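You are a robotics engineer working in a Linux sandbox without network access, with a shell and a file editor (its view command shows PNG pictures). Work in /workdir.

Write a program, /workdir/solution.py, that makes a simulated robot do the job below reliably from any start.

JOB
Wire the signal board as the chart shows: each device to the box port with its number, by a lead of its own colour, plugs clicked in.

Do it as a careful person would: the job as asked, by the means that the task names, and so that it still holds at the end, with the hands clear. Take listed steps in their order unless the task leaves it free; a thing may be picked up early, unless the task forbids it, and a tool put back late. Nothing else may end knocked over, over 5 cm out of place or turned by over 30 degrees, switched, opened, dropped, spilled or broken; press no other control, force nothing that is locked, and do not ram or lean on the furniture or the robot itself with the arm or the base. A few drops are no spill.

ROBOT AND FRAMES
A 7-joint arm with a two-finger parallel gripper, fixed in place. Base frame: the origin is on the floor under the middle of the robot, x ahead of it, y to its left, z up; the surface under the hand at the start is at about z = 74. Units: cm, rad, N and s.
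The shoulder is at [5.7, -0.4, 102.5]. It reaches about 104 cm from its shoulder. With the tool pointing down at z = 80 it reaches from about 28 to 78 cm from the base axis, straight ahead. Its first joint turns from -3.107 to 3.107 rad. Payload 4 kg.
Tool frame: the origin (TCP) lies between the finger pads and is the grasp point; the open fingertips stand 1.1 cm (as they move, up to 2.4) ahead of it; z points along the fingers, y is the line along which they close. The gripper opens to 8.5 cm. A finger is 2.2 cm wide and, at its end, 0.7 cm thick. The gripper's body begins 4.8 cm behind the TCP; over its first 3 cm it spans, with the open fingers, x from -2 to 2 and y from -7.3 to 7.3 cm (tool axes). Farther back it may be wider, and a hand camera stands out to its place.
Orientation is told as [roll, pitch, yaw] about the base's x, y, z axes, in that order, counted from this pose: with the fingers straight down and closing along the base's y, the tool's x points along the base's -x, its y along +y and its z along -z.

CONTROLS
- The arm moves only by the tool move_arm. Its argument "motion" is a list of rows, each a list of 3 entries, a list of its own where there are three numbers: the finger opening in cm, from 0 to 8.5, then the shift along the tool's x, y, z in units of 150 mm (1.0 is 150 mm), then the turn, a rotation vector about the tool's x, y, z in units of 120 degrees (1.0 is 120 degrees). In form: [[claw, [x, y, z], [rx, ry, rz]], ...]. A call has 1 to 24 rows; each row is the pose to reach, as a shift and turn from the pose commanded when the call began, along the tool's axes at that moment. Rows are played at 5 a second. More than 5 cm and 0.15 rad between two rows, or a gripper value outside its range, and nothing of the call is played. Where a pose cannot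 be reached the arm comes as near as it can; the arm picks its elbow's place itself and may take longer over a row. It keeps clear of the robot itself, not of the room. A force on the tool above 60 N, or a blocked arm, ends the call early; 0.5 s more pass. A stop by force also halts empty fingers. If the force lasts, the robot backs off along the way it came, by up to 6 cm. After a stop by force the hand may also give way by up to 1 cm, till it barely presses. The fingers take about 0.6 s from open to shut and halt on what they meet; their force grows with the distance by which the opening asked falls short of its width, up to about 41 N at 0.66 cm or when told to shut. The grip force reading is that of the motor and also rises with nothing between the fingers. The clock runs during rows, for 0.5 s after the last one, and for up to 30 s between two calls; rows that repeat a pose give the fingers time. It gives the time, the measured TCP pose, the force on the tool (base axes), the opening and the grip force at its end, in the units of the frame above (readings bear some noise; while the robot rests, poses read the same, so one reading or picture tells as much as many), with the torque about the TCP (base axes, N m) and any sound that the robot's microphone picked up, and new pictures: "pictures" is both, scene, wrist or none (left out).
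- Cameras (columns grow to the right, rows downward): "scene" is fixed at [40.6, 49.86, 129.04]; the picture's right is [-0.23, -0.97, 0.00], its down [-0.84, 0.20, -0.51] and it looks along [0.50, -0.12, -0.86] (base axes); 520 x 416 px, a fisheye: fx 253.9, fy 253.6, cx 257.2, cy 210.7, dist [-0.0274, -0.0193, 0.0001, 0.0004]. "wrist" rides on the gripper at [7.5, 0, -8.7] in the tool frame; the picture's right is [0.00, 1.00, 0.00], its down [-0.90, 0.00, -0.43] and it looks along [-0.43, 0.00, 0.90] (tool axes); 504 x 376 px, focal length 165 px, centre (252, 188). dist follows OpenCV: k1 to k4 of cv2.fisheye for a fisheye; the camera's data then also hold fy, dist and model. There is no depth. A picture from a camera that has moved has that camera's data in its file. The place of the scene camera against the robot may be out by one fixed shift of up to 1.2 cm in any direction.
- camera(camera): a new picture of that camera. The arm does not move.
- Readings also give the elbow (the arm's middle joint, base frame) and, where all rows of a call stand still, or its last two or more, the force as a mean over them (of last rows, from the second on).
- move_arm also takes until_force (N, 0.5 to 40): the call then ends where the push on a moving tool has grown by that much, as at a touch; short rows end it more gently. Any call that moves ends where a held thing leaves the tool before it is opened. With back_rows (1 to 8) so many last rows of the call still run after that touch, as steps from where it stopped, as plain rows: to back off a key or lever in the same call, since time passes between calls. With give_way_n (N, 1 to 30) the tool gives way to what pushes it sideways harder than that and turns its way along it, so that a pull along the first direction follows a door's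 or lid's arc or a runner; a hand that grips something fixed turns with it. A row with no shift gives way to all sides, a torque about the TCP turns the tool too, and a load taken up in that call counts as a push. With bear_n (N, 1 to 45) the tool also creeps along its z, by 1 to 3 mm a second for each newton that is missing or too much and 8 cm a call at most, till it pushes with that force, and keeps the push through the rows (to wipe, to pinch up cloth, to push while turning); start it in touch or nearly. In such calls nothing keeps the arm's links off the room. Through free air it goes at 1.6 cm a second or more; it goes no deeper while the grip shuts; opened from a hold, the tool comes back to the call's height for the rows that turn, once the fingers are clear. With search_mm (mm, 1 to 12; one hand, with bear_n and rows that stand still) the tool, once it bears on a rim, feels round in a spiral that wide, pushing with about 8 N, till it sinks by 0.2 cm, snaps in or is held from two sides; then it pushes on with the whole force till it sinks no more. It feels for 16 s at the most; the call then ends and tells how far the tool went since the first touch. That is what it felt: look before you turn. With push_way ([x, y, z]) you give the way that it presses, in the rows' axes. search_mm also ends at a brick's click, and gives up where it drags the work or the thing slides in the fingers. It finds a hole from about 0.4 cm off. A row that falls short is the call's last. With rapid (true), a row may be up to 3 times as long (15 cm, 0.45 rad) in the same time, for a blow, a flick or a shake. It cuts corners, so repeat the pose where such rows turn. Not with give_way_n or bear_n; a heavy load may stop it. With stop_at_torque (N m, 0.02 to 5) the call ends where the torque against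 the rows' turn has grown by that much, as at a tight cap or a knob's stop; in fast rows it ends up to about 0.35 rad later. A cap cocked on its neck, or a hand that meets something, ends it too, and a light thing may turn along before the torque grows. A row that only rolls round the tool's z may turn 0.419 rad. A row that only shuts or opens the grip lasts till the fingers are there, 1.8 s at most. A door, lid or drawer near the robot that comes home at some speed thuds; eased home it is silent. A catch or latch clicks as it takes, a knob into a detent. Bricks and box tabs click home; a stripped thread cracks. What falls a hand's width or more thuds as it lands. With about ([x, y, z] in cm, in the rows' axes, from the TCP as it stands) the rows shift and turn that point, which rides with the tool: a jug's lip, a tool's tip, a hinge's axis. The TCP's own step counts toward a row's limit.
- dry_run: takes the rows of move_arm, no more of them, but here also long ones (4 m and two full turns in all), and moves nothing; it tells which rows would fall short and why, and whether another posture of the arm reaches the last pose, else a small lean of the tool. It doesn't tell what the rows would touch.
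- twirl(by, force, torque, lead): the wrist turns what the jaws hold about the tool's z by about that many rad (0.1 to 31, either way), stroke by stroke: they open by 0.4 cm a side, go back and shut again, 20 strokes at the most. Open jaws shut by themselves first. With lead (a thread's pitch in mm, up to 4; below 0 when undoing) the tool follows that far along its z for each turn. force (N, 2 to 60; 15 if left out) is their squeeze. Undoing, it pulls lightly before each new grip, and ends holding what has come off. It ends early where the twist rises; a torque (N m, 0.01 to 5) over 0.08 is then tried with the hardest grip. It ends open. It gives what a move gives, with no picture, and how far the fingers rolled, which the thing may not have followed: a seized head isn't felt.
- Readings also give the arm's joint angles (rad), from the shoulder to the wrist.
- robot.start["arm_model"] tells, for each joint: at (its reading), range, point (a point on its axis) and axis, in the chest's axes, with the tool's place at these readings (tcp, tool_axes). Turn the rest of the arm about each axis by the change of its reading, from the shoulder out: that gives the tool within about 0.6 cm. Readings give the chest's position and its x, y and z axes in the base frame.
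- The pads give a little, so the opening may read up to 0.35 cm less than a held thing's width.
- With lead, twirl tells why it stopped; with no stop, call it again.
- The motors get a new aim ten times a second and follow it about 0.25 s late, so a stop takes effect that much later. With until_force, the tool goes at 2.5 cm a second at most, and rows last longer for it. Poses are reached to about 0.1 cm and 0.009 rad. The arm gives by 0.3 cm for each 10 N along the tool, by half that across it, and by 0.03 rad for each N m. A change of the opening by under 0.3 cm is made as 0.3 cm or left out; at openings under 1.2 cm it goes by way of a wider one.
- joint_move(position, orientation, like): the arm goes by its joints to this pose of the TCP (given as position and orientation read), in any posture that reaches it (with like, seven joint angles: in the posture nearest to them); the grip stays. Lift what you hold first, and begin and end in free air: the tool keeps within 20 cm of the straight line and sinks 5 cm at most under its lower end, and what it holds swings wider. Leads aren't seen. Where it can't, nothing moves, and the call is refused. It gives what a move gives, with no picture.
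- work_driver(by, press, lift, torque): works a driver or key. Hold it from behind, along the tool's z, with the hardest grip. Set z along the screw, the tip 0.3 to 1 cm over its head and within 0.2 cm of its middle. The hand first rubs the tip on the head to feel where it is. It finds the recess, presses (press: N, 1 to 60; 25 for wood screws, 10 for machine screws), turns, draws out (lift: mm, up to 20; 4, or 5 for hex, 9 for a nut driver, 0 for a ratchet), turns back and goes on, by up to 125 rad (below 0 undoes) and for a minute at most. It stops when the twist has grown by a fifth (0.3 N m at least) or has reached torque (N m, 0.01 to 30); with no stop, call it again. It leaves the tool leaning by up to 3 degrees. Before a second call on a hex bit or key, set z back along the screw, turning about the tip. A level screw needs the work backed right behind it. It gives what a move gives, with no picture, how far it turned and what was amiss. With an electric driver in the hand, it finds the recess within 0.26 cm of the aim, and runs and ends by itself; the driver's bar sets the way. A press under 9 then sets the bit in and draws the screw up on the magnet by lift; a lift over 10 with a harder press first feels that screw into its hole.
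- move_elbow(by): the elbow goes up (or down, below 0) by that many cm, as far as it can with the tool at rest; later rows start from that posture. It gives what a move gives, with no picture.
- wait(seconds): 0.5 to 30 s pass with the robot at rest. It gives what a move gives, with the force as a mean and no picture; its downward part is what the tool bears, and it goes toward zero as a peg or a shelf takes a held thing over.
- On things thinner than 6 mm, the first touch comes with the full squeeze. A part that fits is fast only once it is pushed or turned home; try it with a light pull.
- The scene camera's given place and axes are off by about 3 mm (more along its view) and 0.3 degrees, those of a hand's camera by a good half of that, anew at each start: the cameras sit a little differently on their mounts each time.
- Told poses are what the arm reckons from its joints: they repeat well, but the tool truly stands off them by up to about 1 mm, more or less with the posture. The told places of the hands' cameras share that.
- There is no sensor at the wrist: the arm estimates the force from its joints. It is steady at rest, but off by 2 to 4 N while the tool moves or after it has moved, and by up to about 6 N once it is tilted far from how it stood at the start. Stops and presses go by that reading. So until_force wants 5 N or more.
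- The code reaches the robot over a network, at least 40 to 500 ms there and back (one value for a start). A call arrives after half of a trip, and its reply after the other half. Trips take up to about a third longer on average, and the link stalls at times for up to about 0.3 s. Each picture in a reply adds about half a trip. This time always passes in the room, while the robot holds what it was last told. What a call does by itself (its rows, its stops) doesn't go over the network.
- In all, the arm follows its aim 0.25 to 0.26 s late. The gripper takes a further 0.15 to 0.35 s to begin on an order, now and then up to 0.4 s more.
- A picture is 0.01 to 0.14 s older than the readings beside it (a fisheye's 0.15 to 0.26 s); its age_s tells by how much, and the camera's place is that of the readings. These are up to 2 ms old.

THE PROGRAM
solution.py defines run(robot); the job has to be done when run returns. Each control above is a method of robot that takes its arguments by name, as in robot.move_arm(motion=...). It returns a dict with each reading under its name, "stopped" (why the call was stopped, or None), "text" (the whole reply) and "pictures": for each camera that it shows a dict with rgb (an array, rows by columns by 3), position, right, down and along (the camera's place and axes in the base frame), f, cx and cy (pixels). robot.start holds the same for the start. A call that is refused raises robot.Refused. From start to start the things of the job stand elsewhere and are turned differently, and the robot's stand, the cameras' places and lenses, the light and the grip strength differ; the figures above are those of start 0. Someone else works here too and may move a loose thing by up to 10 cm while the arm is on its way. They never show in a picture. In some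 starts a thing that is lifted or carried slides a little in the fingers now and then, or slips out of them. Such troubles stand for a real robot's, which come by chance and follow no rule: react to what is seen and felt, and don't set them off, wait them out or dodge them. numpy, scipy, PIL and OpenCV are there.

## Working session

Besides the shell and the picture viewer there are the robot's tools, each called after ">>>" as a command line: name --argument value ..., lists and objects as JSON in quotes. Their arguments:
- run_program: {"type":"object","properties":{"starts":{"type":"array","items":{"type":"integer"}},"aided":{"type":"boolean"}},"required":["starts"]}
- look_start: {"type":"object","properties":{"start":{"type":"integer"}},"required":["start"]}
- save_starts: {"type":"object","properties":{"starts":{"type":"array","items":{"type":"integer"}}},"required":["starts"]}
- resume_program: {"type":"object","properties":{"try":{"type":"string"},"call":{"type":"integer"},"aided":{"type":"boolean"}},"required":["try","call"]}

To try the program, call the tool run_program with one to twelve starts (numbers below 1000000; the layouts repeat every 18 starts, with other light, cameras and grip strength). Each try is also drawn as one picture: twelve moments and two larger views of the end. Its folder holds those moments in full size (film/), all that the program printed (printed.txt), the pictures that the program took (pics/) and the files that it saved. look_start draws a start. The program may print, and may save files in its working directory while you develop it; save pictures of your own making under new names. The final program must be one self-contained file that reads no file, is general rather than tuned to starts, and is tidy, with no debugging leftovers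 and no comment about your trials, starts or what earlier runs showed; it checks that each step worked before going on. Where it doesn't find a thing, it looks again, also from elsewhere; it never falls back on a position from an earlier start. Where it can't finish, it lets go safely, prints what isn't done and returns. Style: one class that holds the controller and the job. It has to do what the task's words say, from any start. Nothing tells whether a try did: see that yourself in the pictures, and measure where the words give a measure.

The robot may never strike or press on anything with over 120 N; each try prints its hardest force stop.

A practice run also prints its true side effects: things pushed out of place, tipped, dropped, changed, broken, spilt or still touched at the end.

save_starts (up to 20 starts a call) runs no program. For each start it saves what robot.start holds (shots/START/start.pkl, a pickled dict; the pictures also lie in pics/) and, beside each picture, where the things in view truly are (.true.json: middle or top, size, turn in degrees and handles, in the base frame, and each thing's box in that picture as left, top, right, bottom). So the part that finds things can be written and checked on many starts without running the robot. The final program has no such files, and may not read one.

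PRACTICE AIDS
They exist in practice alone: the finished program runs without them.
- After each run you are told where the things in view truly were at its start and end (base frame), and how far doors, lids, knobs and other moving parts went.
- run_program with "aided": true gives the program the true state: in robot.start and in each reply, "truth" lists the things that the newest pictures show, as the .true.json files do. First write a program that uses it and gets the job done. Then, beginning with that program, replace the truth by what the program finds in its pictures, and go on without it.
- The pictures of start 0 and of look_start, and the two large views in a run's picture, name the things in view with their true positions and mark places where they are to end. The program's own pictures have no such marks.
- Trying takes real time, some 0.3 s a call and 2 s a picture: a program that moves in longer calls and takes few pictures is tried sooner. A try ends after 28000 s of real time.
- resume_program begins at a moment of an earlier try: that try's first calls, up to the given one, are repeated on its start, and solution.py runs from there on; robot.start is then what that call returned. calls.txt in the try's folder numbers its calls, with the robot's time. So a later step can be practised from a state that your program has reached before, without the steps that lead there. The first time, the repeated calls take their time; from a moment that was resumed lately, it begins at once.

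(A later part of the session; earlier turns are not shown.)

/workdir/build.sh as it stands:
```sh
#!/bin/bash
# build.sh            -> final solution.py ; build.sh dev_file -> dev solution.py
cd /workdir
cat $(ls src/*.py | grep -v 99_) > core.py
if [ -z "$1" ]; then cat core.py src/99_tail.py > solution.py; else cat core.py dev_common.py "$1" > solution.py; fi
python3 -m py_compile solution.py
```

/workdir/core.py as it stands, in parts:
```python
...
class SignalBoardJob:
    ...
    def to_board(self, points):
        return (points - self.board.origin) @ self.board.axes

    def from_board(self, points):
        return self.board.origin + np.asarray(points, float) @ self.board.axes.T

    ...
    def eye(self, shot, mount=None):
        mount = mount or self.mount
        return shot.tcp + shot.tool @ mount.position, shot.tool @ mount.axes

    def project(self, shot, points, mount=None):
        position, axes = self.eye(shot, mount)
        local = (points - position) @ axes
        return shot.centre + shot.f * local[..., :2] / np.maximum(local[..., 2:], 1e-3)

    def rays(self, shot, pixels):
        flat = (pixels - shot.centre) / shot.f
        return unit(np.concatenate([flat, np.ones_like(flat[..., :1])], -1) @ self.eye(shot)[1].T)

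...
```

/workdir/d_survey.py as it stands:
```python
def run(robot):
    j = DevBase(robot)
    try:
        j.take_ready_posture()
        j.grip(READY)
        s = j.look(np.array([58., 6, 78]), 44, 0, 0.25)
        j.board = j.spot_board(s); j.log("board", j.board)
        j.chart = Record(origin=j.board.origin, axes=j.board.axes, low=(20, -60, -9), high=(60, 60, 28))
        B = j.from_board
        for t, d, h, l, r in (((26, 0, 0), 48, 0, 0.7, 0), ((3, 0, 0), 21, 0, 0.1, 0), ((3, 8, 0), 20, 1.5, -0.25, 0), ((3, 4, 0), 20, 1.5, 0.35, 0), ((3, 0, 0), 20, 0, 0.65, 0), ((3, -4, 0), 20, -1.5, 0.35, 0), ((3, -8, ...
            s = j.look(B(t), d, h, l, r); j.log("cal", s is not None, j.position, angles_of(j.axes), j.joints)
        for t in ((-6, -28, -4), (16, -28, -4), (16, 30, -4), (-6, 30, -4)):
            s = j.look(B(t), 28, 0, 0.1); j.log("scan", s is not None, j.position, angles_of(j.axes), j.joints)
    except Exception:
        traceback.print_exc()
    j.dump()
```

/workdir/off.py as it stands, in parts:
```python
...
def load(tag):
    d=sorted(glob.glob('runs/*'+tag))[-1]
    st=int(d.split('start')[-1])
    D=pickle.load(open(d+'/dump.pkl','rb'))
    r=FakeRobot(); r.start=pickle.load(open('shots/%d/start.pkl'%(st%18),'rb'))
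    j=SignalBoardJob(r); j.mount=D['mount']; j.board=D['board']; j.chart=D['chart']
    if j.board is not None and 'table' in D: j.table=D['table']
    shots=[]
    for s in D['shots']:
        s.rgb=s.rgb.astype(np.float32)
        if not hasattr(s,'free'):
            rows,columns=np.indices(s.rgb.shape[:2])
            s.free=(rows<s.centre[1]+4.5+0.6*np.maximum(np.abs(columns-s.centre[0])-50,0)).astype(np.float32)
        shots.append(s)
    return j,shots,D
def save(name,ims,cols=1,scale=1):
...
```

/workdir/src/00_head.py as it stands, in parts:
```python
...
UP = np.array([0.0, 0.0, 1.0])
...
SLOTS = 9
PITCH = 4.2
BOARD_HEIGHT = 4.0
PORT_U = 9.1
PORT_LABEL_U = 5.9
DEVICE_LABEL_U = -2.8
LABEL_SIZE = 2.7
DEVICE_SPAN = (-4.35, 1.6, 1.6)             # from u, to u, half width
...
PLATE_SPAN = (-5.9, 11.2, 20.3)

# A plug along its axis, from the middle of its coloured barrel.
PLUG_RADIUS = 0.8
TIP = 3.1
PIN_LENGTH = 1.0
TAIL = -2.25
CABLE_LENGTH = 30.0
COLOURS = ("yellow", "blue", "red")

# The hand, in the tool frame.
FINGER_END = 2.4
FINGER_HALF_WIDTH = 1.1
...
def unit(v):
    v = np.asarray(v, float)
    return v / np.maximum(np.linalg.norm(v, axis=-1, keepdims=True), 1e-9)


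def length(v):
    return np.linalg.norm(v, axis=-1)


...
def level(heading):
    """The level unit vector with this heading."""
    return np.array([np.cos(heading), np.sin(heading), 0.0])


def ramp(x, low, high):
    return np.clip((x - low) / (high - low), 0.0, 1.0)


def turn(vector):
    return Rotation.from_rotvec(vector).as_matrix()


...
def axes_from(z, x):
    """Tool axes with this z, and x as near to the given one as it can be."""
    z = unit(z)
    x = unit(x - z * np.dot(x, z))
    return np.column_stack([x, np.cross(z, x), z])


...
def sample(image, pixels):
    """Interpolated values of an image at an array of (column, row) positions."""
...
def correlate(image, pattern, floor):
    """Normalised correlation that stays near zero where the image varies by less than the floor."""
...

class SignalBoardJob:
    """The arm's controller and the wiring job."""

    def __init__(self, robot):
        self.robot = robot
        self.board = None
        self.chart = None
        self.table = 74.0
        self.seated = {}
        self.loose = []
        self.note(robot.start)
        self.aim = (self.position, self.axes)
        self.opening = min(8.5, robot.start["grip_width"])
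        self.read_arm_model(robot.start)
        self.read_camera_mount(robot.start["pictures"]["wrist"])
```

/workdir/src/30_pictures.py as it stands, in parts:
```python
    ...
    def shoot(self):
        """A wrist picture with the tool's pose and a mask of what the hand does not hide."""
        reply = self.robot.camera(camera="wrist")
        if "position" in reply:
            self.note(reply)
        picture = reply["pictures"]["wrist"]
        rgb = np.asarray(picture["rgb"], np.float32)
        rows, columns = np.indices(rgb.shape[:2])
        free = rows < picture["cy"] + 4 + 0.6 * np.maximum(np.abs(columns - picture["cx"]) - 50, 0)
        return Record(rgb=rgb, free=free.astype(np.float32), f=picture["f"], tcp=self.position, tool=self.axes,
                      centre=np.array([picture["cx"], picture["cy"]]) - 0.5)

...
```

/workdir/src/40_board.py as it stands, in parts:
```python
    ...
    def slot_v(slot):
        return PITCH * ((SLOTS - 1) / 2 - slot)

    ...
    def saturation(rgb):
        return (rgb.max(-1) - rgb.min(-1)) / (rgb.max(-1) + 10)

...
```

View /workdir/v/s.png

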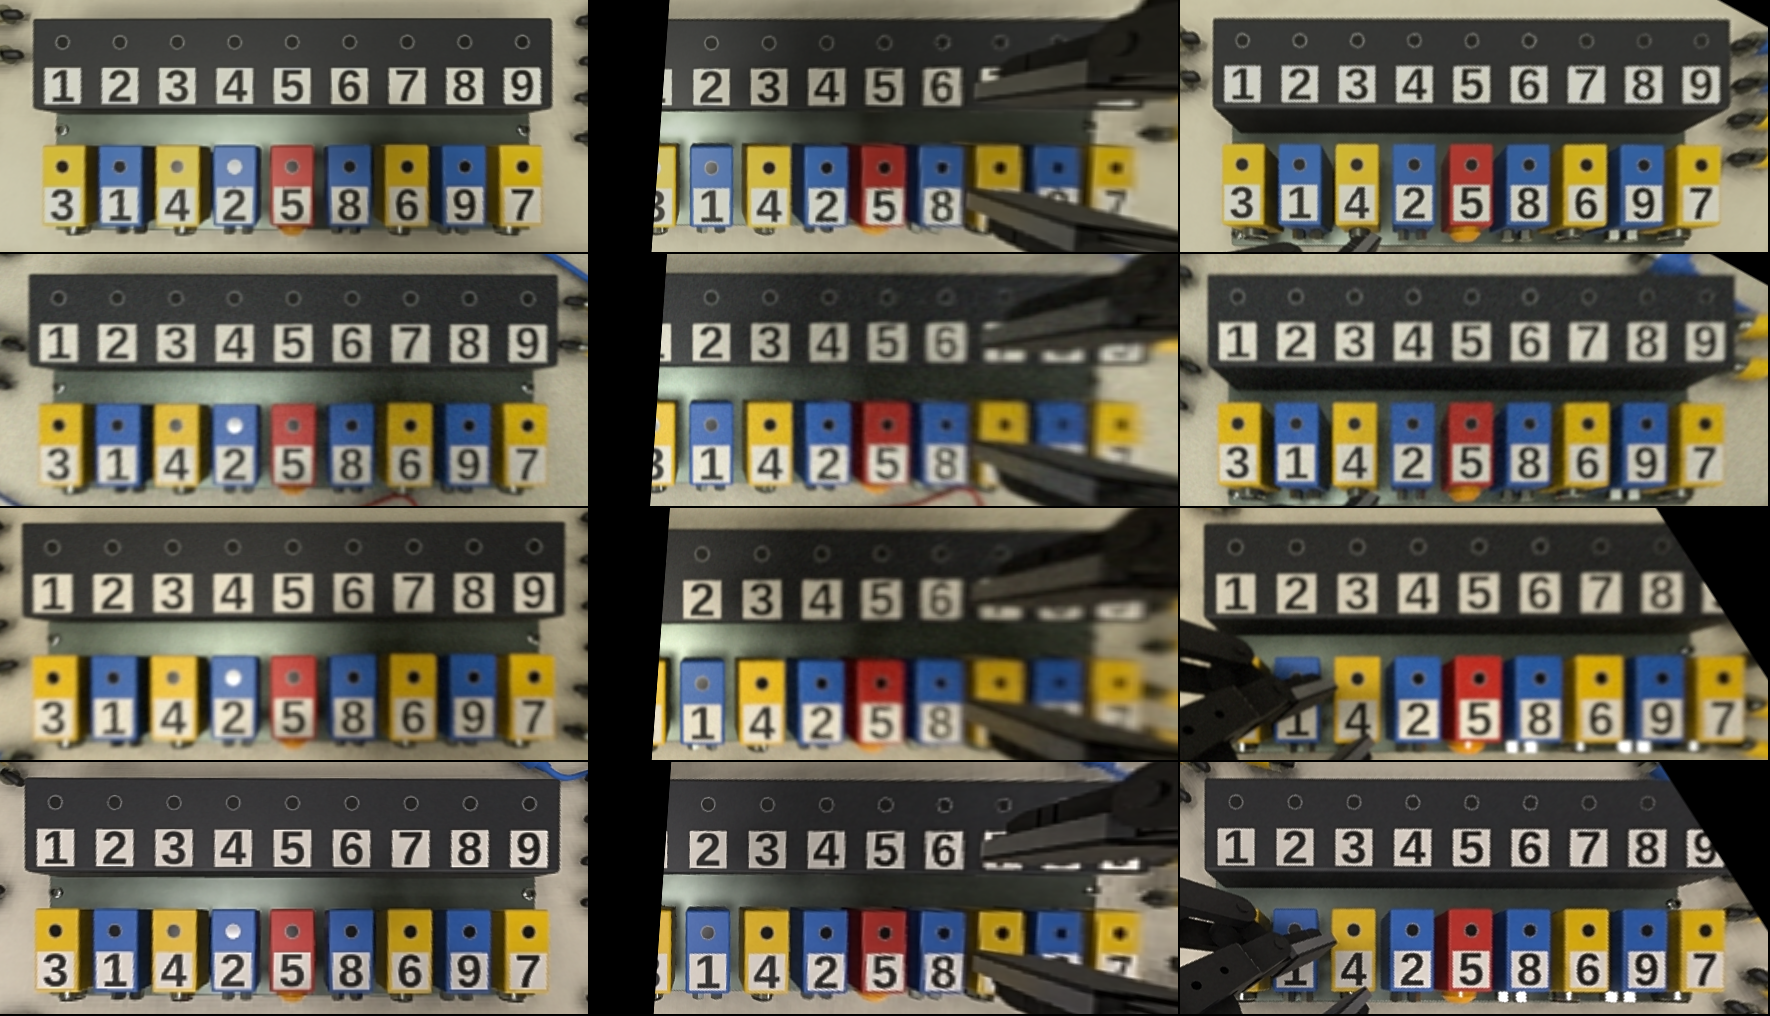

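```bash
cd /workdir; cat >> src/40_board.py <<'EOF'
    def patch(self, shot, image, centre, half, scale):
        """The image as seen from above on a square of the board's top, far side up."""
        steps = np.arange(half * scale, -half * scale - 1, -1) / scale
        u, v = np.meshgrid(steps, steps, indexing="ij")
        return sample(image, self.project(shot, self.from_board(centre + np.stack([u, v, 0 * u], -1))))

    def sight_marks(self, shot, search):
        """Pairs of a board point and its pixel, for the labels and holes that show clearly."""
        scale, pairs = 20, []
        pale = 1 - self.saturation(shot.rgb)
        bright = shot.rgb.mean(-1) / np.percentile(shot.rgb, 95)
        steps = np.arange(-34, 35) / scale
        u, v = np.meshgrid(steps, steps)
        inset, radius = LABEL_SIZE / 2 - np.maximum(np.abs(u), np.abs(v)), np.hypot(u, v)[16:-16, 16:-16]
        square, disc = (edge * np.exp(-(edge / 0.16) ** 2) for edge in (inset, 0.5 - radius))
        ring = (1 - ((radius - 0.47) / 0.15) ** 2) * np.exp(-0.5 * ((radius - 0.47) / 0.15) ** 2)
        for row, image, pattern, floor in ((PORT_LABEL_U, bright, square, 0.1), (DEVICE_LABEL_U, pale, square, 0.1),
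                                           (0.0, pale, disc, 0.1), (PORT_U, bright, ring, 0.02)):
            for slot in range(SLOTS):
                point, half = np.array([row, self.slot_v(slot), 0]), len(pattern) // 2 / scale + search
                if self.patch(shot, shot.free, point, half, 2).min() < 0.9:
                    continue
                score = correlate(self.patch(shot, image, point, half, scale), pattern, floor)
                offset, height = peak(score)
                if offset is not None and height > 0.1:
                    seen = point + np.append(len(score) // 2 - offset, 0) / scale
                    pairs.append((point, self.project(shot, self.from_board(seen))))
        return pairs

EOF
python3 - <<'EOF'
p='/workdir/src/00_head.py'; s=open(p).read()
s=s.replace('''class SignalBoardJob:
''','''def peak(score):
    """Row and column of the highest value, to a fraction (None at the border), and that value."""
    row, column = np.unravel_index(np.argmax(score), score.shape)
    top = score[row, column]
    if not (0 < row < score.shape[0] - 1 and 0 < column < score.shape[1] - 1):
        return None, top
    before = np.array([score[row - 1, column], score[row, column - 1]])
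    after = np.array([score[row + 1, column], score[row, column + 1]])
    return np.array([row, column]) + (after - before) / (2 * (2 * top - before - after) + 1e-9), top


class SignalBoardJob:
''')
open(p,'w').write(s)
EOF
./build.sh d_survey.py; cat > t_cal.py <<'EOF'
from off import *
def fit(j,shots,free_scale,free_f):
    m0=Record(position=j.mount.position.copy(),axes=j.mount.axes.copy()); b0=Record(origin=j.board.origin.copy(),axes=j.board.axes.copy())
    x=np.zeros(16)
    for search in (1.0,0.4):
        obs=[(s,j.sight_marks(s,search)) for s in shots]
        obs=[(s,np.array([p for p,_ in o]),np.array([q for _,q in o])) for s,o in obs if o]
        def res(x,split=False):
            j.mount=Record(position=m0.position+m0.axes@x[:3],axes=m0.axes@turn(x[3:6]))
            j.board=Record(origin=b0.origin+x[6:9],axes=turn(x[9]*UP)@b0.axes)
            r=[]
            for s,P,Q in obs:
                P2=P*[1+x[10]*free_scale,1+x[10]*free_scale,1]
                P2[:,0]+=np.where(P[:,0]==PORT_U,x[12],np.where(P[:,0]==PORT_LABEL_U,x[13],np.where(P[:,0]==DEVICE_LABEL_U,x[14],0)))
                P2[:,2]+=np.where(P[:,0]>3,x[15],0)
                q=j.project(s,j.from_board(P2)); q=s.centre+(q-s.centre)*(1+x[11]*free_f)
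                r.append((q-Q))
            if split: return r
            return np.concatenate([np.concatenate(r).ravel()/0.4,x[:3]/0.3,x[3:6]/0.005,x[10:12]/0.05,x[12:]/0.3])
        x=least_squares(res,x,loss='soft_l1').x; r=res(x,True)
    print(' mount',x[:3],np.degrees(x[3:6]),'board',j.board.origin,'%.2f'%np.degrees(x[9]),'scale,f %',x[10:12]*100,'du',x[12:],'rms',np.array([np.median(length(a)) for a in r]),sum(len(a) for a in r))
    j.mount,j.board=m0,b0
for st in (1,2,3,4,6,9,12,17):
    j,shots,D=load('011_start%d'%st); print(st,shots[0].f)
    for a,b in ((0,0),(1,1)): fit(j,shots[2:8],a,b)
EOF
python3 t_cal.py
```

```text
1 165.3
 mount [ 0.26  0.16 -0.49] [ 0.16 -0.15 -0.03] board [51.19 16.98 78.06] -0.06 scale,f % [-0. -0.] du [-0.01 -0.01  0.    0.02] rms [0.16 0.11 0.11 0.13 0.27 0.21] 132
 mount [ 0.26  0.16 -0.43] [ 0.16 -0.17 -0.02] board [51.19 16.98 78.06] -0.07 scale,f % [-0.07 -0.28] du [-0.01 -0.01  0.01  0.02] rms [0.18 0.13 0.12 0.15 0.28 0.19] 132
2 165.3
 mount [-0.03  0.21 -0.11] [ 0.04  0.01 -0.13] board [51.23  1.98 78.03] 0.14 scale,f % [-0.  0.] du [-0.01 -0.01  0.    0.01] rms [0.15 0.2  0.09 0.26 0.4  0.18] 122
 mount [-0.02  0.19 -0.09] [-0.02 -0.02 -0.11] board [51.23  1.98 78.04] 0.10 scale,f % [ 0.06 -0.33] du [-0.01 -0.01  0.   -0.  ] rms [0.13 0.2  0.09 0.25 0.38 0.19] 121
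3 165.3
 mount [ 0.15 -0.15 -0.17] [-0.   -0.02 -0.1 ] board [51.32 11.98 78.02] 0.05 scale,f % [0. 0.] du [-0.01 -0.01  0.01  0.05] rms [0.23 0.17 0.22 0.49 0.32 0.14] 131
 mount [ 0.15 -0.15 -0.2 ] [ 0.   -0.02 -0.11] board [51.32 11.98 78.02] 0.05 scale,f % [-0.02  0.26] du [-0.01 -0.01  0.01  0.05] rms [0.24 0.17 0.23 0.48 0.33 0.16] 131
4 165.3
 mount [ 0.05  0.12 -0.31] [-0.09 -0.16  0.2 ] board [46.25  7.   78.  ] -0.21 scale,f % [ 0. -0.] du [-0.01 -0.01  0.    0.02] rms [0.16 0.24 0.15 0.15 0.17 0.18] 124
 mount [ 0.05  0.13 -0.35] [-0.13 -0.16  0.19] board [46.25  7.   78.03] -0.21 scale,f % [ 0.29 -0.29] du [-0.01 -0.01  0.    0.02] rms [0.13 0.21 0.21 0.13 0.17 0.19] 124
6 165.3
 mount [-0.13  0.08 -0.18] [ 0.12  0.1  -0.38] board [61.18 17.01 78.07] 0.27 scale,f % [0. 0.] du [-0.01 -0.    0.01  0.01] rms [0.2  0.22 0.13 0.16 0.2  0.21] 130
 mount [-0.13  0.09 -0.31] [ 0.09  0.11 -0.4 ] board [61.17 17.01 78.1 ] 0.29 scale,f % [0.37 0.15] du [-0.01 -0.    0.01  0.  ] rms [0.15 0.23 0.17 0.15 0.25 0.18] 130
9 165.3
 mount [0.1  0.12 0.56] [-0.07 -0.18  0.5 ] board [51.28  6.98 77.93] -0.40 scale,f % [-0.  0.] du [-0.01 -0.01  0.01  0.05] rms [0.25 0.21 0.4  0.3  0.24 0.29] 117
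 mount [0.11 0.09 0.82] [ 0.02 -0.21  0.55] board [51.29  6.98 77.88] -0.46 scale,f % [-0.75 -0.3 ] du [-0.01 -0.01  0.01  0.05] rms [0.15 0.11 0.36 0.3  0.21 0.19] 116
12 165.3
 mount [ 0.09 -0.17  0.14] [-0.11  0.11 -0.  ] board [56.35  2.02 77.89] -0.09 scale,f % [-0.  0.] du [-0.02 -0.02 -0.    0.04] rms [0.27 0.31 0.12 0.27 0.3  0.23] 121
 mount [ 0.1  -0.21  0.45] [-0.07  0.08  0.02] board [56.36  2.02 77.84] -0.12 scale,f % [-0.72 -0.7 ] du [-0.02 -0.02  0.    0.03] rms [0.23 0.21 0.14 0.28 0.35 0.15] 120
17 165.3
 mount [-0.13  0.09  0.06] [-0.07 -0.16  0.06] board [61.21  1.95 78.02] -0.00 scale,f % [ 0. -0.] du [0.   0.   0.02 0.01] rms [0.12 0.15 0.25 0.21 0.22 0.15] 122
 mount [-0.13  0.1  -0.  ] [-0.09 -0.15  0.05] board [61.2   1.95 78.04] 0.01 scale,f % [ 0.26 -0.1 ] du [0.   0.01 0.02 0.  ] rms [0.11 0.15 0.19 0.22 0.2  0.15] 123
```

```bash
cd /workdir; cat >> src/40_board.py <<'EOF'
    def calibrate(self, shots):
        """Fits the board's pose and the camera's mount to the marks in these pictures."""
        mount, board, change = self.mount, self.board, np.zeros(10)

        def misfit(change, views):
            self.mount = Record(position=mount.position + mount.axes @ change[:3], axes=mount.axes @ turn(change[3:6]))
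            self.board = Record(origin=board.origin + change[6:9], axes=turn(change[9] * UP) @ board.axes)
            errors = [(self.project(shot, self.from_board(points)) - pixels).ravel() for shot, points, pixels in views]
            return np.concatenate([np.concatenate(errors) / 0.8, change[:3] / [0.15, 0.15, 0.35], change[3:6] / 0.002])

        for search in (1.1, 0.4):
            sighted = [(shot, self.sight_marks(shot, search)) for shot in shots]
            views = [(shot, *map(np.array, zip(*pairs))) for shot, pairs in sighted if pairs]
            if sum(len(points) for _, points, _ in views) < 50:
                return False
            change = least_squares(misfit, change, loss="soft_l1", args=(views,)).x
            errors = misfit(change, views)
        self.table = self.board.origin[2] - BOARD_HEIGHT
        return np.median(np.abs(errors)) < 0.7

EOF
./build.sh d_survey.py; python3 - <<'EOF'
from off import *
for st in (1,2,3,4,6,9,12,17):
    j,shots,D=load('011_start%d'%st); t=time.time(); ok=j.calibrate(shots[2:]); print(st,ok,j.board.origin,'%.2f'%np.degrees(np.arctan2(j.board.axes[1,0],j.board.axes[0,0])),time.time()-t)
j,shots,D=load('011_start1'); j.calibrate(shots[2:])
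save('s',[shots[1].rgb[:200,100:400]],1,4)
EOF
```

```text
1 True [51.19 16.98 78.06] 0.01 1.2712221145629883
2 True [51.23  1.98 78.04] -0.01 1.1423463821411133
3 True [51.32 11.98 78.05] 0.01 1.2224392890930176
4 True [46.25  6.99 78.02] 0.01 1.2553882598876953
6 True [61.18 17.01 78.07] 0.05 1.2568995952606201
9 True [51.28  6.96 77.97] -0.03 1.5077109336853027
12 True [56.34  2.01 77.91] 0.01 1.5239219665527344
17 True [61.21  1.95 78.02] -0.02 1.1741650104522705
```

View /workdir/v/s.png

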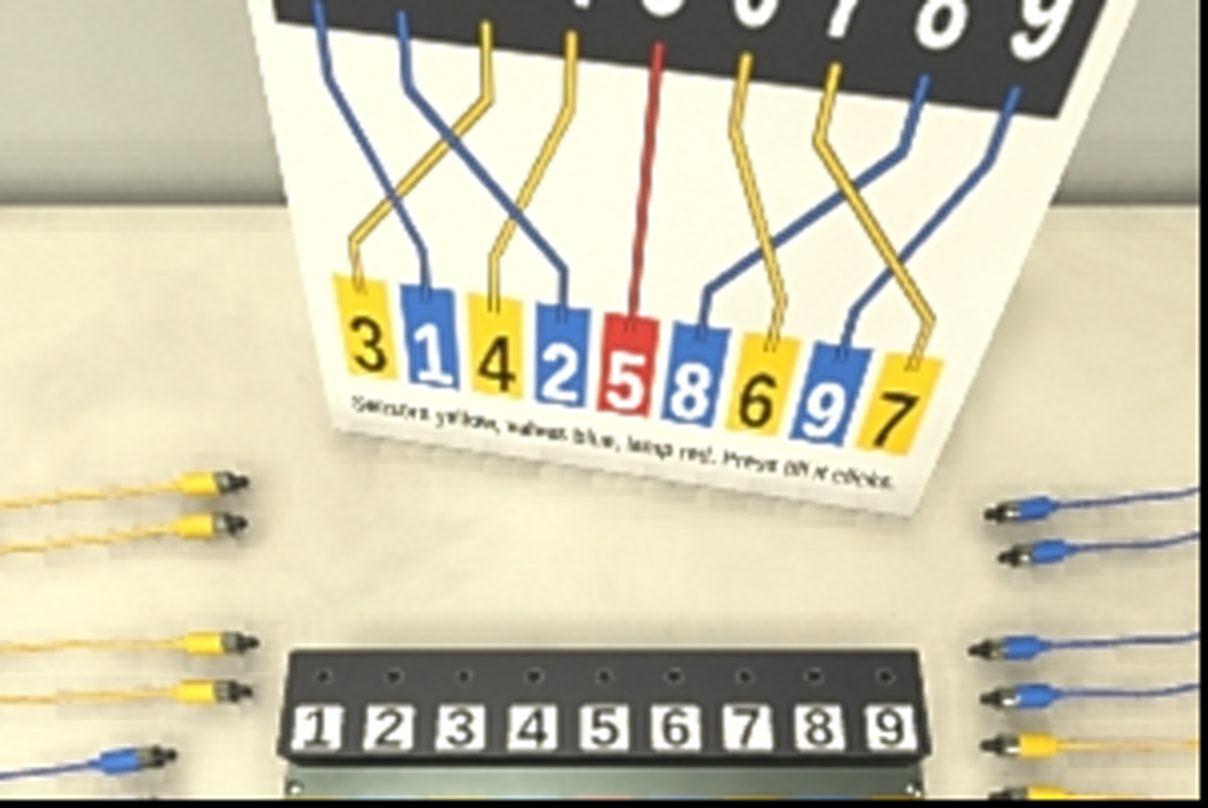

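```bash
cd /workdir; python3 - <<'EOF'
from off import *
j,shots,D=load('011_start1'); j.calibrate(shots[2:]); s=shots[1]; eye=j.eye(s)[0]
px=lambda x,y: np.array([100+(x+.5)/4-.5,(y+.5)/4-.5])
def onz(p,z): r=j.rays(s,p); return eye+r*(z-eye[2])/r[2]
a,b=onz(px(337,428),74),onz(px(915,514),74); print(a,b,length(a-b))
w=unit(a-b); n=np.cross(w,UP)
for lean in (10,15,20,25,30):
    up=UP*np.cos(np.radians(lean))+n*np.sin(np.radians(lean)); N=np.cross(w,up)
    def onp(p): r=j.rays(s,p); q=eye+r*np.dot(a-eye,N)/np.dot(r,N)-(a+b)/2; return np.array([q@w,q@up])
    print(lean,[onp(px(*p)) for p in ((248,0),(1135,0),(333,274),(943,361),(347,374),(915,455),(275,20))])
j,shots,D=load('011_start12'); j.calibrate(shots[2:])
save('s',[s.rgb for s in shots[8:12]],2,1.5)
EOF
```

```text
[81.42 36.69 74.  ] [74.12 -5.17 74.  ] 42.49613996080116
10 [array([17.43, 22.13]), array([-18.1 ,  24.99]), array([17.59, 11.06]), array([-17.89,  10.93]), array([18.93,  4.61]), array([-19.12,   4.72]), array([16.45, 21.6 ])]
15 [array([18.5 , 21.58]), array([-18.85,  24.52]), array([18.12, 10.53]), array([-18.21,  10.4 ]), array([19.16,  4.33]), array([-19.27,   4.43]), array([17.45, 21.04])]
20 [array([19.53, 21.21]), array([-19.59,  24.25]), array([18.6 , 10.12]), array([-18.5 ,   9.99]), array([19.36,  4.11]), array([-19.4,   4.2]), array([18.41, 20.66])]
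25 [array([20.53, 21.02]), array([-20.32,  24.17]), array([19.05,  9.81]), array([-18.77,   9.68]), array([19.55,  3.94]), array([-19.52,   4.03]), array([19.34, 20.45])]
30 [array([21.53, 20.98]), array([-21.05,  24.27]), array([19.48,  9.59]), array([-19.03,   9.47]), array([19.72,  3.81]), array([-19.63,   3.9 ]), array([20.25, 20.39])]
```

View /workdir/v/s.png

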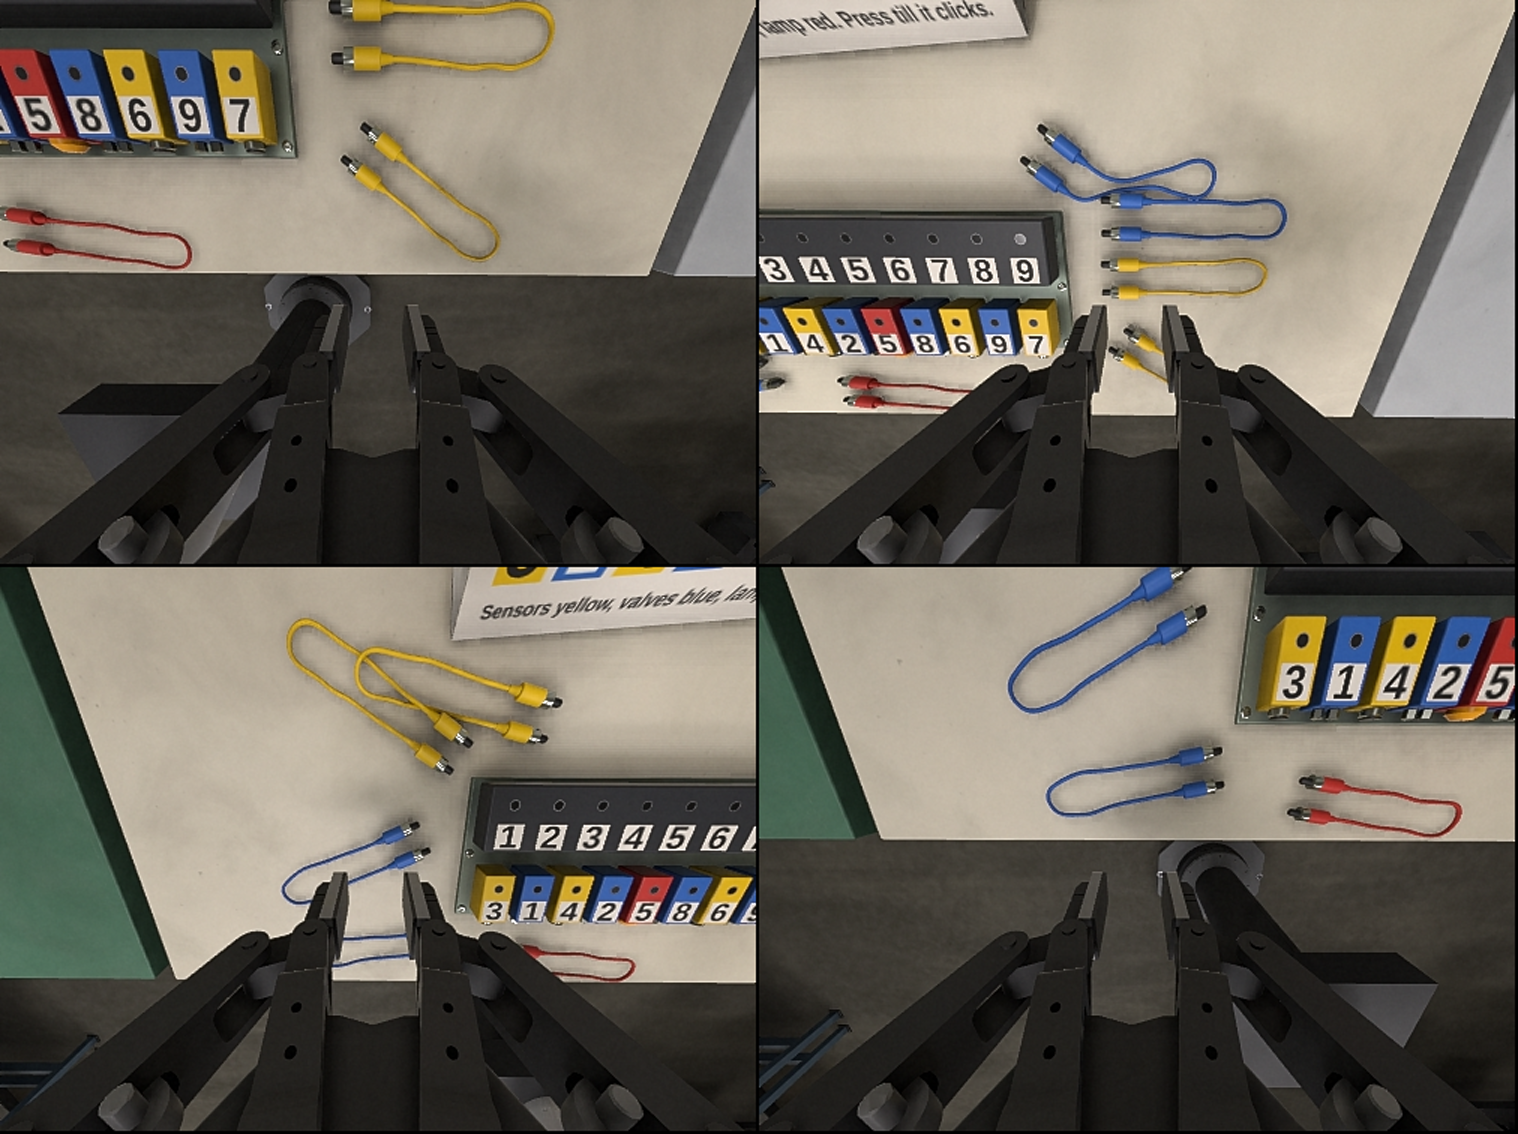

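```bash
cd /workdir; python3 - <<'EOF'
p='/workdir/src/00_head.py'; s=open(p).read()
s=s.replace('''# A plug along''','''# The chart, which leans back on its stand.
CHART_SIZE = (42.0, 29.7)
CHART_LEAN = np.radians(30)
CHART_TILES = (3.85, 9.5, 19.6)             # from, to along its slope, half width

# A plug along''')
s=s.replace('''TAIL = -2.25
''','''TAIL = -2.25
BARREL = ((-1.15, 0.8), (1.15, 0.8))        # both rims of each part: place, radius
BOOT = ((TAIL, 0.3), (-1.15, 0.55))
NUT = ((1.15, 0.78), (2.1, 0.78))
PIN = ((2.1, 0.41), (TIP, 0.41))
''')
s=s.replace('''        self.seated = {}
''','''        self.edge = -np.inf
        self.white = np.ones(3, np.float32)
        self.seated = {}
''')
open(p,'w').write(s)
EOF
cat >> src/40_board.py <<'EOF'
    def find_chart(self, shot):
        """Places the chart, as an obstacle, by its row of coloured tiles."""
        image = self.saturation(shot.rgb) * shot.free
        slope, width = np.arange(0.5, 13, 0.5), np.arange(-60, 60, 0.5)
        tiles = np.outer((slope > CHART_TILES[0]) & (slope < CHART_TILES[1]),
                         np.abs(np.arange(-22, 22.1, 0.5)) < CHART_TILES[2]).astype(np.float32)
        distances, best = np.arange(14, 56, 0.7), 0.5
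        for heading in np.radians(np.arange(-40, 41, 2.5)):
            axes = self.board.axes @ turn(heading * UP) @ turn([0, CHART_LEAN, 0])
            feet = self.from_board([0, 0, -BOARD_HEIGHT]) + np.outer(distances, np.cross(axes[:, 1], UP))
            points = feet[:, None, None] + slope[:, None, None] * axes[:, 2] + width[:, None] * axes[:, 1]
            strips = sample(image, self.project(shot, points)).reshape(-1, len(width))
            score = correlate(strips, tiles, 0.1)[::len(slope)]
            row, column = np.unravel_index(np.argmax(score), score.shape)
            if score[row, column] > best:
                best = score[row, column]
                self.chart = Record(origin=feet[row] + (width[column] + 22) * axes[:, 1], axes=axes,
                                    low=(-0.8, -CHART_SIZE[0] / 2 - 1, -12), high=(16, CHART_SIZE[0] / 2 + 1, CHART_SIZE[1] + 1))
        return best > 0.5

    def read_table(self, shot):
        """Notes the table's tint, as the neutral colour, and where its front edge runs."""
        u, v = np.meshgrid(np.arange(PLATE_SPAN[0] - 1, -45, -0.25), np.arange(-40, 40, 0.5), indexing="ij")
        pixels = self.project(shot, self.from_board(np.stack([u, v, 0 * u - BOARD_HEIGHT], -1)))
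        colour = np.median(sample(shot.rgb, pixels), axis=1)
        near = np.median(colour[:20], axis=0)
        self.white = near / near.mean()
        beyond = np.abs(colour - near).mean(1) > 0.3 * near.mean()
        self.edge = u[np.argmax(beyond) if beyond.any() else -1, 0]

    def read_wiring(self, shots):
        """One wire for each device: its socket, the port with the same number and its colour."""
        likeness, votes, tints = np.zeros((SLOTS, SLOTS)), np.zeros((SLOTS, SLOTS)), np.zeros((SLOTS, len(COLOURS)))
        for shot in shots:
            def label(row, slot, half):
                point = np.array([row, self.slot_v(slot), 0])
                if self.patch(shot, shot.free, point, LABEL_SIZE / 2, 4).min() > 0.9:
                    return self.patch(shot, shot.rgb.mean(-1), point, half, 10)
                return None

            ports = [label(PORT_LABEL_U, slot, 1.0) for slot in range(SLOTS)]
            for slot in range(SLOTS):
                device = label(DEVICE_LABEL_U, slot, 1.2)
                if device is None:
                    continue
                top = self.from_board([[-0.9, self.slot_v(slot) + side, 0] for side in (-0.9, 0.9)])
                tints[slot] += [sample(self.tint(shot, colour), self.project(shot, top)).sum() for colour in COLOURS]
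                for number, port in enumerate(ports):
                    if port is not None:
                        likeness[slot, number] += correlate(device, port, 2.0).max()
                        votes[slot, number] += 1
        likeness /= np.maximum(votes, 1)
        numbers = linear_sum_assignment(-likeness)[1]
        if likeness[np.arange(SLOTS), numbers].min() < 0.75 or tints.max(1).min() < 1:
            return None
        return [Record(device=("device", slot), port=("port", int(number)), colour=COLOURS[np.argmax(tints[slot])])
                for slot, number in enumerate(numbers)]

EOF
cat > src/50_plugs.py <<'EOF'
    # ----------------------------------------------------------------- plugs

    def tint(self, shot, colour):
        """How surely each pixel has this colour of lead, or is as "dark" as a pin, from 0 to 1."""
        if colour not in shot.tints:
            red, green, blue = np.moveaxis(shot.rgb / self.white, -1, 0)
            top = np.maximum(np.maximum(red, green), blue)
            light = np.percentile(top[shot.free > 0], 80)
            if colour == "dark":
                shot.tints[colour] = ramp(top / light, 0.75, 0.25).astype(np.float32)
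            else:
                excess = {"yellow": np.minimum(red - blue, 1.3 * (green - blue)) - 1.5 * np.maximum(green - red, 0),
                          "blue": np.minimum(blue - red, 1.7 * (blue - green)),
                          "red": np.minimum(red - blue, 1.3 * (red - green) - 0.6 * np.maximum(green - blue, 0))}[colour]
                shot.tints[colour] = ramp(excess / (top + 0.1 * light), 0.12, 0.5).astype(np.float32)
        return shot.tints[colour]

    def from_above(self, shot, image, middle, reach, scale, height):
        """The image laid on a level square at that height, and the places of its cells."""
        steps = np.arange(-reach * scale, reach * scale + 1) / scale
        x, y = np.meshgrid(steps + middle[0], steps + middle[1], indexing="ij")
        points = np.stack([x, y, 0 * x + height], -1)
        return sample(image, self.project(shot, points)), points

    def plug_score(self, shot, colour, centres, ways):
        """How much each pose looks like a plug in the picture: about 1 for a clear one."""
        sight = unit(centres - self.eye(shot)[0])
        side = unit(np.cross(ways, sight))
        frame = np.stack([ways, side, np.cross(ways, side)], -2)

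        def mean(name, spots):
            pixels = self.project(shot, centres[..., None, :] + np.array(spots) @ frame)
            return (sample(self.tint(shot, name), pixels) * sample(shot.free, pixels)).mean(-1)

        barrel = mean(colour, [(s, k, np.sqrt(0.64 - k * k)) for s in (-0.85, 0, 0.85) for k in (-0.55, 0, 0.55)])
        beside = mean(colour, [(s, k, 0) for s in (-0.8, 0, 0.8) for k in (-1.2, 1.2)] + [(-2.2, -0.9, 0), (-2.2, 0.9, 0)])
        nut = mean(colour, [(1.75, -0.3, 0.7), (1.75, 0.3, 0.7), (2.7, 0, 0.3)])
        boot = mean(colour, [(-1.8, 0, 0.3), (-2.3, 0, 0.2)])
        pin = mean("dark", [(2.6, 0, 0.3), (2.9, 0, 0.2)])
        around = mean("dark", [(2.9, -1.0, 0), (2.9, 1.0, 0)])
        return barrel * (0.45 + 0.15 * boot + 0.4 * pin) - 0.4 * beside - 0.4 * nut - 0.1 * around

    def spot_plugs(self, shot, colours=COLOURS, height=None):
        """The plugs in one picture, taken to lie level at this height."""
        scale, found = 5, []
        height = self.table + PLUG_RADIUS if height is None else height
        eye = self.eye(shot)[0]
        middle = eye + shot.tool[:, 2] * (eye[2] - height) / max(-shot.tool[2, 2], 0.5)
        ways = np.array([level(a) for a in np.radians(np.arange(0, 360, 10))])
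        shifts = np.array([(x, y, 0) for x in np.arange(-0.8, 0.81, 0.2) for y in np.arange(-0.8, 0.81, 0.2)])
        for colour in colours:
            view, points = self.from_above(shot, self.tint(shot, colour) * shot.free, middle, 36, scale, height)
            depth = cv2.distanceTransform((view > 0.45).astype(np.uint8), cv2.DIST_L2, 5) / scale
            depth[(depth > 1.9) | (length(points - eye) > 2.0 * (eye[2] - height)) | self.hidden(points, eye)] = 0
            for _ in range(24):
                cell = np.unravel_index(np.argmax(depth), depth.shape)
                if depth[cell] < 0.55:
                    break
                depth[length(points - points[cell]) < 1.5] = 0
                centres, tried = np.broadcast_arrays(points[cell] + shifts[:, None], ways)
                score = self.plug_score(shot, colour, centres, tried)
                best = np.unravel_index(np.argmax(score), score.shape)
                if score[best] > 0.45:
                    found.append(Record(colour=colour, centre=centres[best], way=tried[best], score=score[best]))
        return self.distinct(found)

    def hidden(self, points, eye):
        """Which points the devices or the chart cover, seen from the eye."""
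        covered = np.zeros(points.shape[:-1], bool)
        start, ends = self.to_board(eye), self.to_board(points)
        for height in (0.0, -1.0, -2.0, -3.0):
            crossing = start + (ends - start) * ((height - start[2]) / (ends[..., 2:] - start[2]))
            covered |= ((np.abs(crossing[..., 1]) < PITCH * SLOTS / 2) & (crossing[..., 0] < DEVICE_SPAN[1])
                        & (crossing[..., 0] > DEVICE_SPAN[0] - (1.0 if height < 0 else 0)) & (ends[..., 2] < height))
        if self.chart is not None:
            start, ends = ((p - self.chart.origin) @ self.chart.axes for p in (eye, points))
            crossing = start + (ends - start) * (start[0] / (start[0] - ends[..., :1] - 1e-6))
            covered |= (ends[..., 0] > 0) & (np.abs(crossing[..., 1]) < CHART_SIZE[0] / 2)
        return covered | (np.abs(self.to_board(points)[..., 1]) > 62)

    @staticmethod
    def distinct(plugs):
        kept = []
        for plug in sorted(plugs, key=lambda p: -p.score):
            if all(length(plug.centre - other.centre) > 1.45 for other in kept):
                kept.append(plug)
        return kept

    def outline_distance(self, shot, pixels, centre, way, part):
        """Signed distance, in pixels, from the outline of one part of a plug."""
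        frame = axes_from(way, np.cross(way, centre - self.eye(shot)[0]))
        circle = np.array([level(a) for a in np.arange(16) * np.pi / 8]) @ frame.T
        rims = self.project(shot, np.concatenate([centre + place * way + radius * circle for place, radius in part]))
        corners = rims[cv2.convexHull(rims.astype(np.float32), returnPoints=False)[:, 0]]
        normals = unit(np.roll(corners, -1, 0) - corners) @ [[0, -1], [1, 0]]
        return (pixels @ normals.T - (corners * normals).sum(1)).max(1)

    def fit_plug(self, shots, plug, stiffness):
        """Fits a plug's outline to the pictures.

        Its pose changes along, across and above itself, then in yaw and pitch; the
        stiffness tells how firmly each of these five is held to the given pose.
        """
        frame = np.array([plug.way, plug.side, np.cross(plug.way, plug.side)])

        def pose(change):
            return plug.centre + change[:3] @ frame, unit(frame[0] + change[3:] @ frame[1:] / TIP)

        def misfit(change, views):
            centre, way = pose(change)
            errors = [change * stiffness]
            for shot, pixels, tint, dark, weight in views:
                barrel, boot, nut, pin = (ramp(self.outline_distance(shot, pixels, centre, way, part), 1.2, -1.2)
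                                          for part in (BARREL, BOOT, NUT, PIN))
                facing = np.dot(way, self.eye(shot)[0] - centre) > 0
                body = np.maximum(barrel, boot) * (1 - nut * facing)
                errors += [weight[0] * (body - tint), weight[1] * (1 - nut) * (pin - dark)]
            return np.concatenate(errors)

        change = np.zeros(5)
        for margin in (0.7, 0.35):
            centre, way = pose(change)
            views = []
            for shot in shots:
                size = shot.f / np.dot(centre - self.eye(shot)[0], self.eye(shot)[1][:, 2])
                steps = np.arange(-int(5 * size), 5 * size, max(1, int(size / 7)))
                pixels = np.round(self.project(shot, centre)) + np.stack(np.meshgrid(steps, steps), -1).reshape(-1, 2)
                gap = [self.outline_distance(shot, pixels, centre, way, part) / size for part in (BARREL, NUT, PIN)]
                weight = np.array([gap[0] < margin, (gap[2] < margin) & (gap[1] > 0.1) & (gap[0] > 0.1)])
                weight = weight * sample(shot.free, pixels) * (steps[1] - steps[0]) * 7 / size
                used = weight.any(0)
                if used.any():
                    views.append((shot, pixels[used], *(sample(self.tint(shot, name), pixels[used])
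                                                        for name in (plug.colour, "dark")), weight[:, used]))
            change = least_squares(misfit, change, args=(views,), loss="soft_l1", f_scale=0.5, max_nfev=12, xtol=1e-3).x
        centre, way = pose(change)
        score = min(self.plug_score(shot, plug.colour, centre, way) for shot in shots)
        return Record(colour=plug.colour, centre=centre, way=way, side=plug.side, score=score, change=change)

EOF
sed -i 's/tcp=self.position, tool=self.axes,/tcp=self.position, tool=self.axes, tints={},/' src/30_pictures.py
sed -i 's/        s.rgb=s.rgb.astype(np.float32)/        s.rgb=s.rgb.astype(np.float32); s.tints={}/' off.py
cat >> off.py <<'EOF'
def draw_plug(j,s,im,p,col=(255,0,255),k=1):
    f=axes_from(p.way,np.cross(p.way,p.centre-j.eye(s)[0])); c=np.array([level(a) for a in np.arange(16)*np.pi/8])@f.T
    for part in (BARREL,PIN):
        r=(j.project(s,np.concatenate([p.centre+a*p.way+b*c for a,b in part]))+.5)*k-.5
        cv2.polylines(im,[(cv2.convexHull(r.astype(np.float32))*16).astype(np.int32)],True,col,1,cv2.LINE_AA,4)
def bright(s): return np.clip(s.rgb*210/np.percentile(s.rgb,90),0,255).astype(np.uint8).copy()
EOF
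./build.sh d_survey.py; cat > t_plug.py <<'EOF'
from off import *
ims=[]
for st in (1,2,3,4,6,9,12,17):
    j,shots,D=load('011_start%d'%st); j.calibrate(shots[2:]); j.chart=None
    t=time.time(); ok=j.find_chart(shots[1]); j.read_table(shots[0]); W=j.read_wiring(shots[2:8])
    print(st,ok,j.to_board(j.chart.origin),np.degrees(np.arctan2(-j.chart.axes[0,1],j.chart.axes[1,1])).round(),'edge',j.edge,j.white,W and ' '.join('%d%s'%(w.port[1]+1,w.colour[0]) for w in W),time.time()-t)
    t=time.time(); allp=[]
    for s in shots[8:12]:
        P=j.spot_plugs(s); allp+=P; im=bright(s)
        for p in P: draw_plug(j,s,im,p)
        if st in (3,6,9,12): ims.append(im[:260])
    allp=j.distinct(allp); print('  ',len(allp),np.array([p.score for p in allp]),time.time()-t)
save('s',ims,4)
EOF
python3 t_plug.py
```

```text
1 True [26.8  -1.17 -4.  ] -10.0 edge -17.9 [1.07 1.04 0.89] 3y 1b 4y 2b 5r 8b 6y 9b 7y 1.9547538757324219
   18 [0.99 0.99 0.99 0.97 0.97 0.97 0.94 0.93 0.93 0.92 0.91 0.91 0.91 0.9  0.9  0.89 0.87 0.86] 1.2636055946350098
2 True [24.32  3.13 -4.  ] 5.0 edge -17.9 [1.14 1.02 0.84] 3y 1b 4y 2b 5r 8b 6y 9b 7y 1.7289953231811523
   18 [0.99 0.99 0.98 0.98 0.97 0.97 0.97 0.96 0.96 0.95 0.94 0.94 0.94 0.93 0.92 0.92 0.92 0.9 ] 1.0054254531860352
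3 True [30.12 -9.16 -4.  ] -5.0 edge -18.15 [1.07 1.03 0.89] 3y 1b 4y 2b 5r 8b 6y 9b 7y 1.7671356201171875
   18 [0.99 0.99 0.96 0.95 0.94 0.93 0.92 0.9  0.88 0.88 0.87 0.87 0.85 0.84 0.84 0.82 0.81 0.78] 0.9292507171630859
4 True [29.68  5.71 -4.  ] -2.0 edge -17.9 [1.1  1.02 0.88] 3y 1b 4y 2b 5r 8b 6y 9b 7y 2.0057692527770996
   18 [0.98 0.98 0.98 0.98 0.98 0.97 0.97 0.97 0.96 0.96 0.96 0.95 0.93 0.92 0.91 0.9  0.83 0.82] 1.2118747234344482
6 True [26.46  3.14 -4.  ] 10.0 edge -17.9 [1.11 1.03 0.86] 3y 1b 4y 2b 5r 8b 6y 9b 7y 1.9203698635101318
   17 [1.   0.99 0.99 0.98 0.98 0.97 0.96 0.96 0.96 0.95 0.95 0.95 0.94 0.94 0.93 0.92 0.91] 1.183882713317871
9 True [25.88  1.13 -4.  ] 2.0 edge -18.15 [1.09 1.02 0.88] 3y 1b 4y 2b 5r 8b 6y 9b 7y 1.3548171520233154
   20 [0.99 0.98 0.98 0.94 0.94 0.94 0.94 0.93 0.93 0.93 0.92 0.92 0.9  0.9  0.88 0.88 0.85 0.84 0.57 0.54] 0.7538161277770996
12 True [25.11  2.6  -4.  ] 3.0 edge -17.9 [1.08 1.01 0.91] 3y 1b 4y 2b 5r 8b 6y 9b 7y 1.3789362907409668
   18 [0.99 0.99 0.99 0.99 0.98 0.98 0.98 0.98 0.97 0.97 0.97 0.96 0.95 0.91 0.91 0.91 0.89 0.78] 0.7110118865966797
17 True [29.55 -8.46 -4.  ] 5.0 edge -17.9 [1.05 1.03 0.92] 3y 1b 4y 2b 5r 8b 6y 9b 7y 1.5632600784301758
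   16 [1.   0.99 0.99 0.99 0.98 0.96 0.96 0.96 0.95 0.95 0.94 0.93 0.93 0.92 0.91 0.9 ] 1.0054175853729248
```

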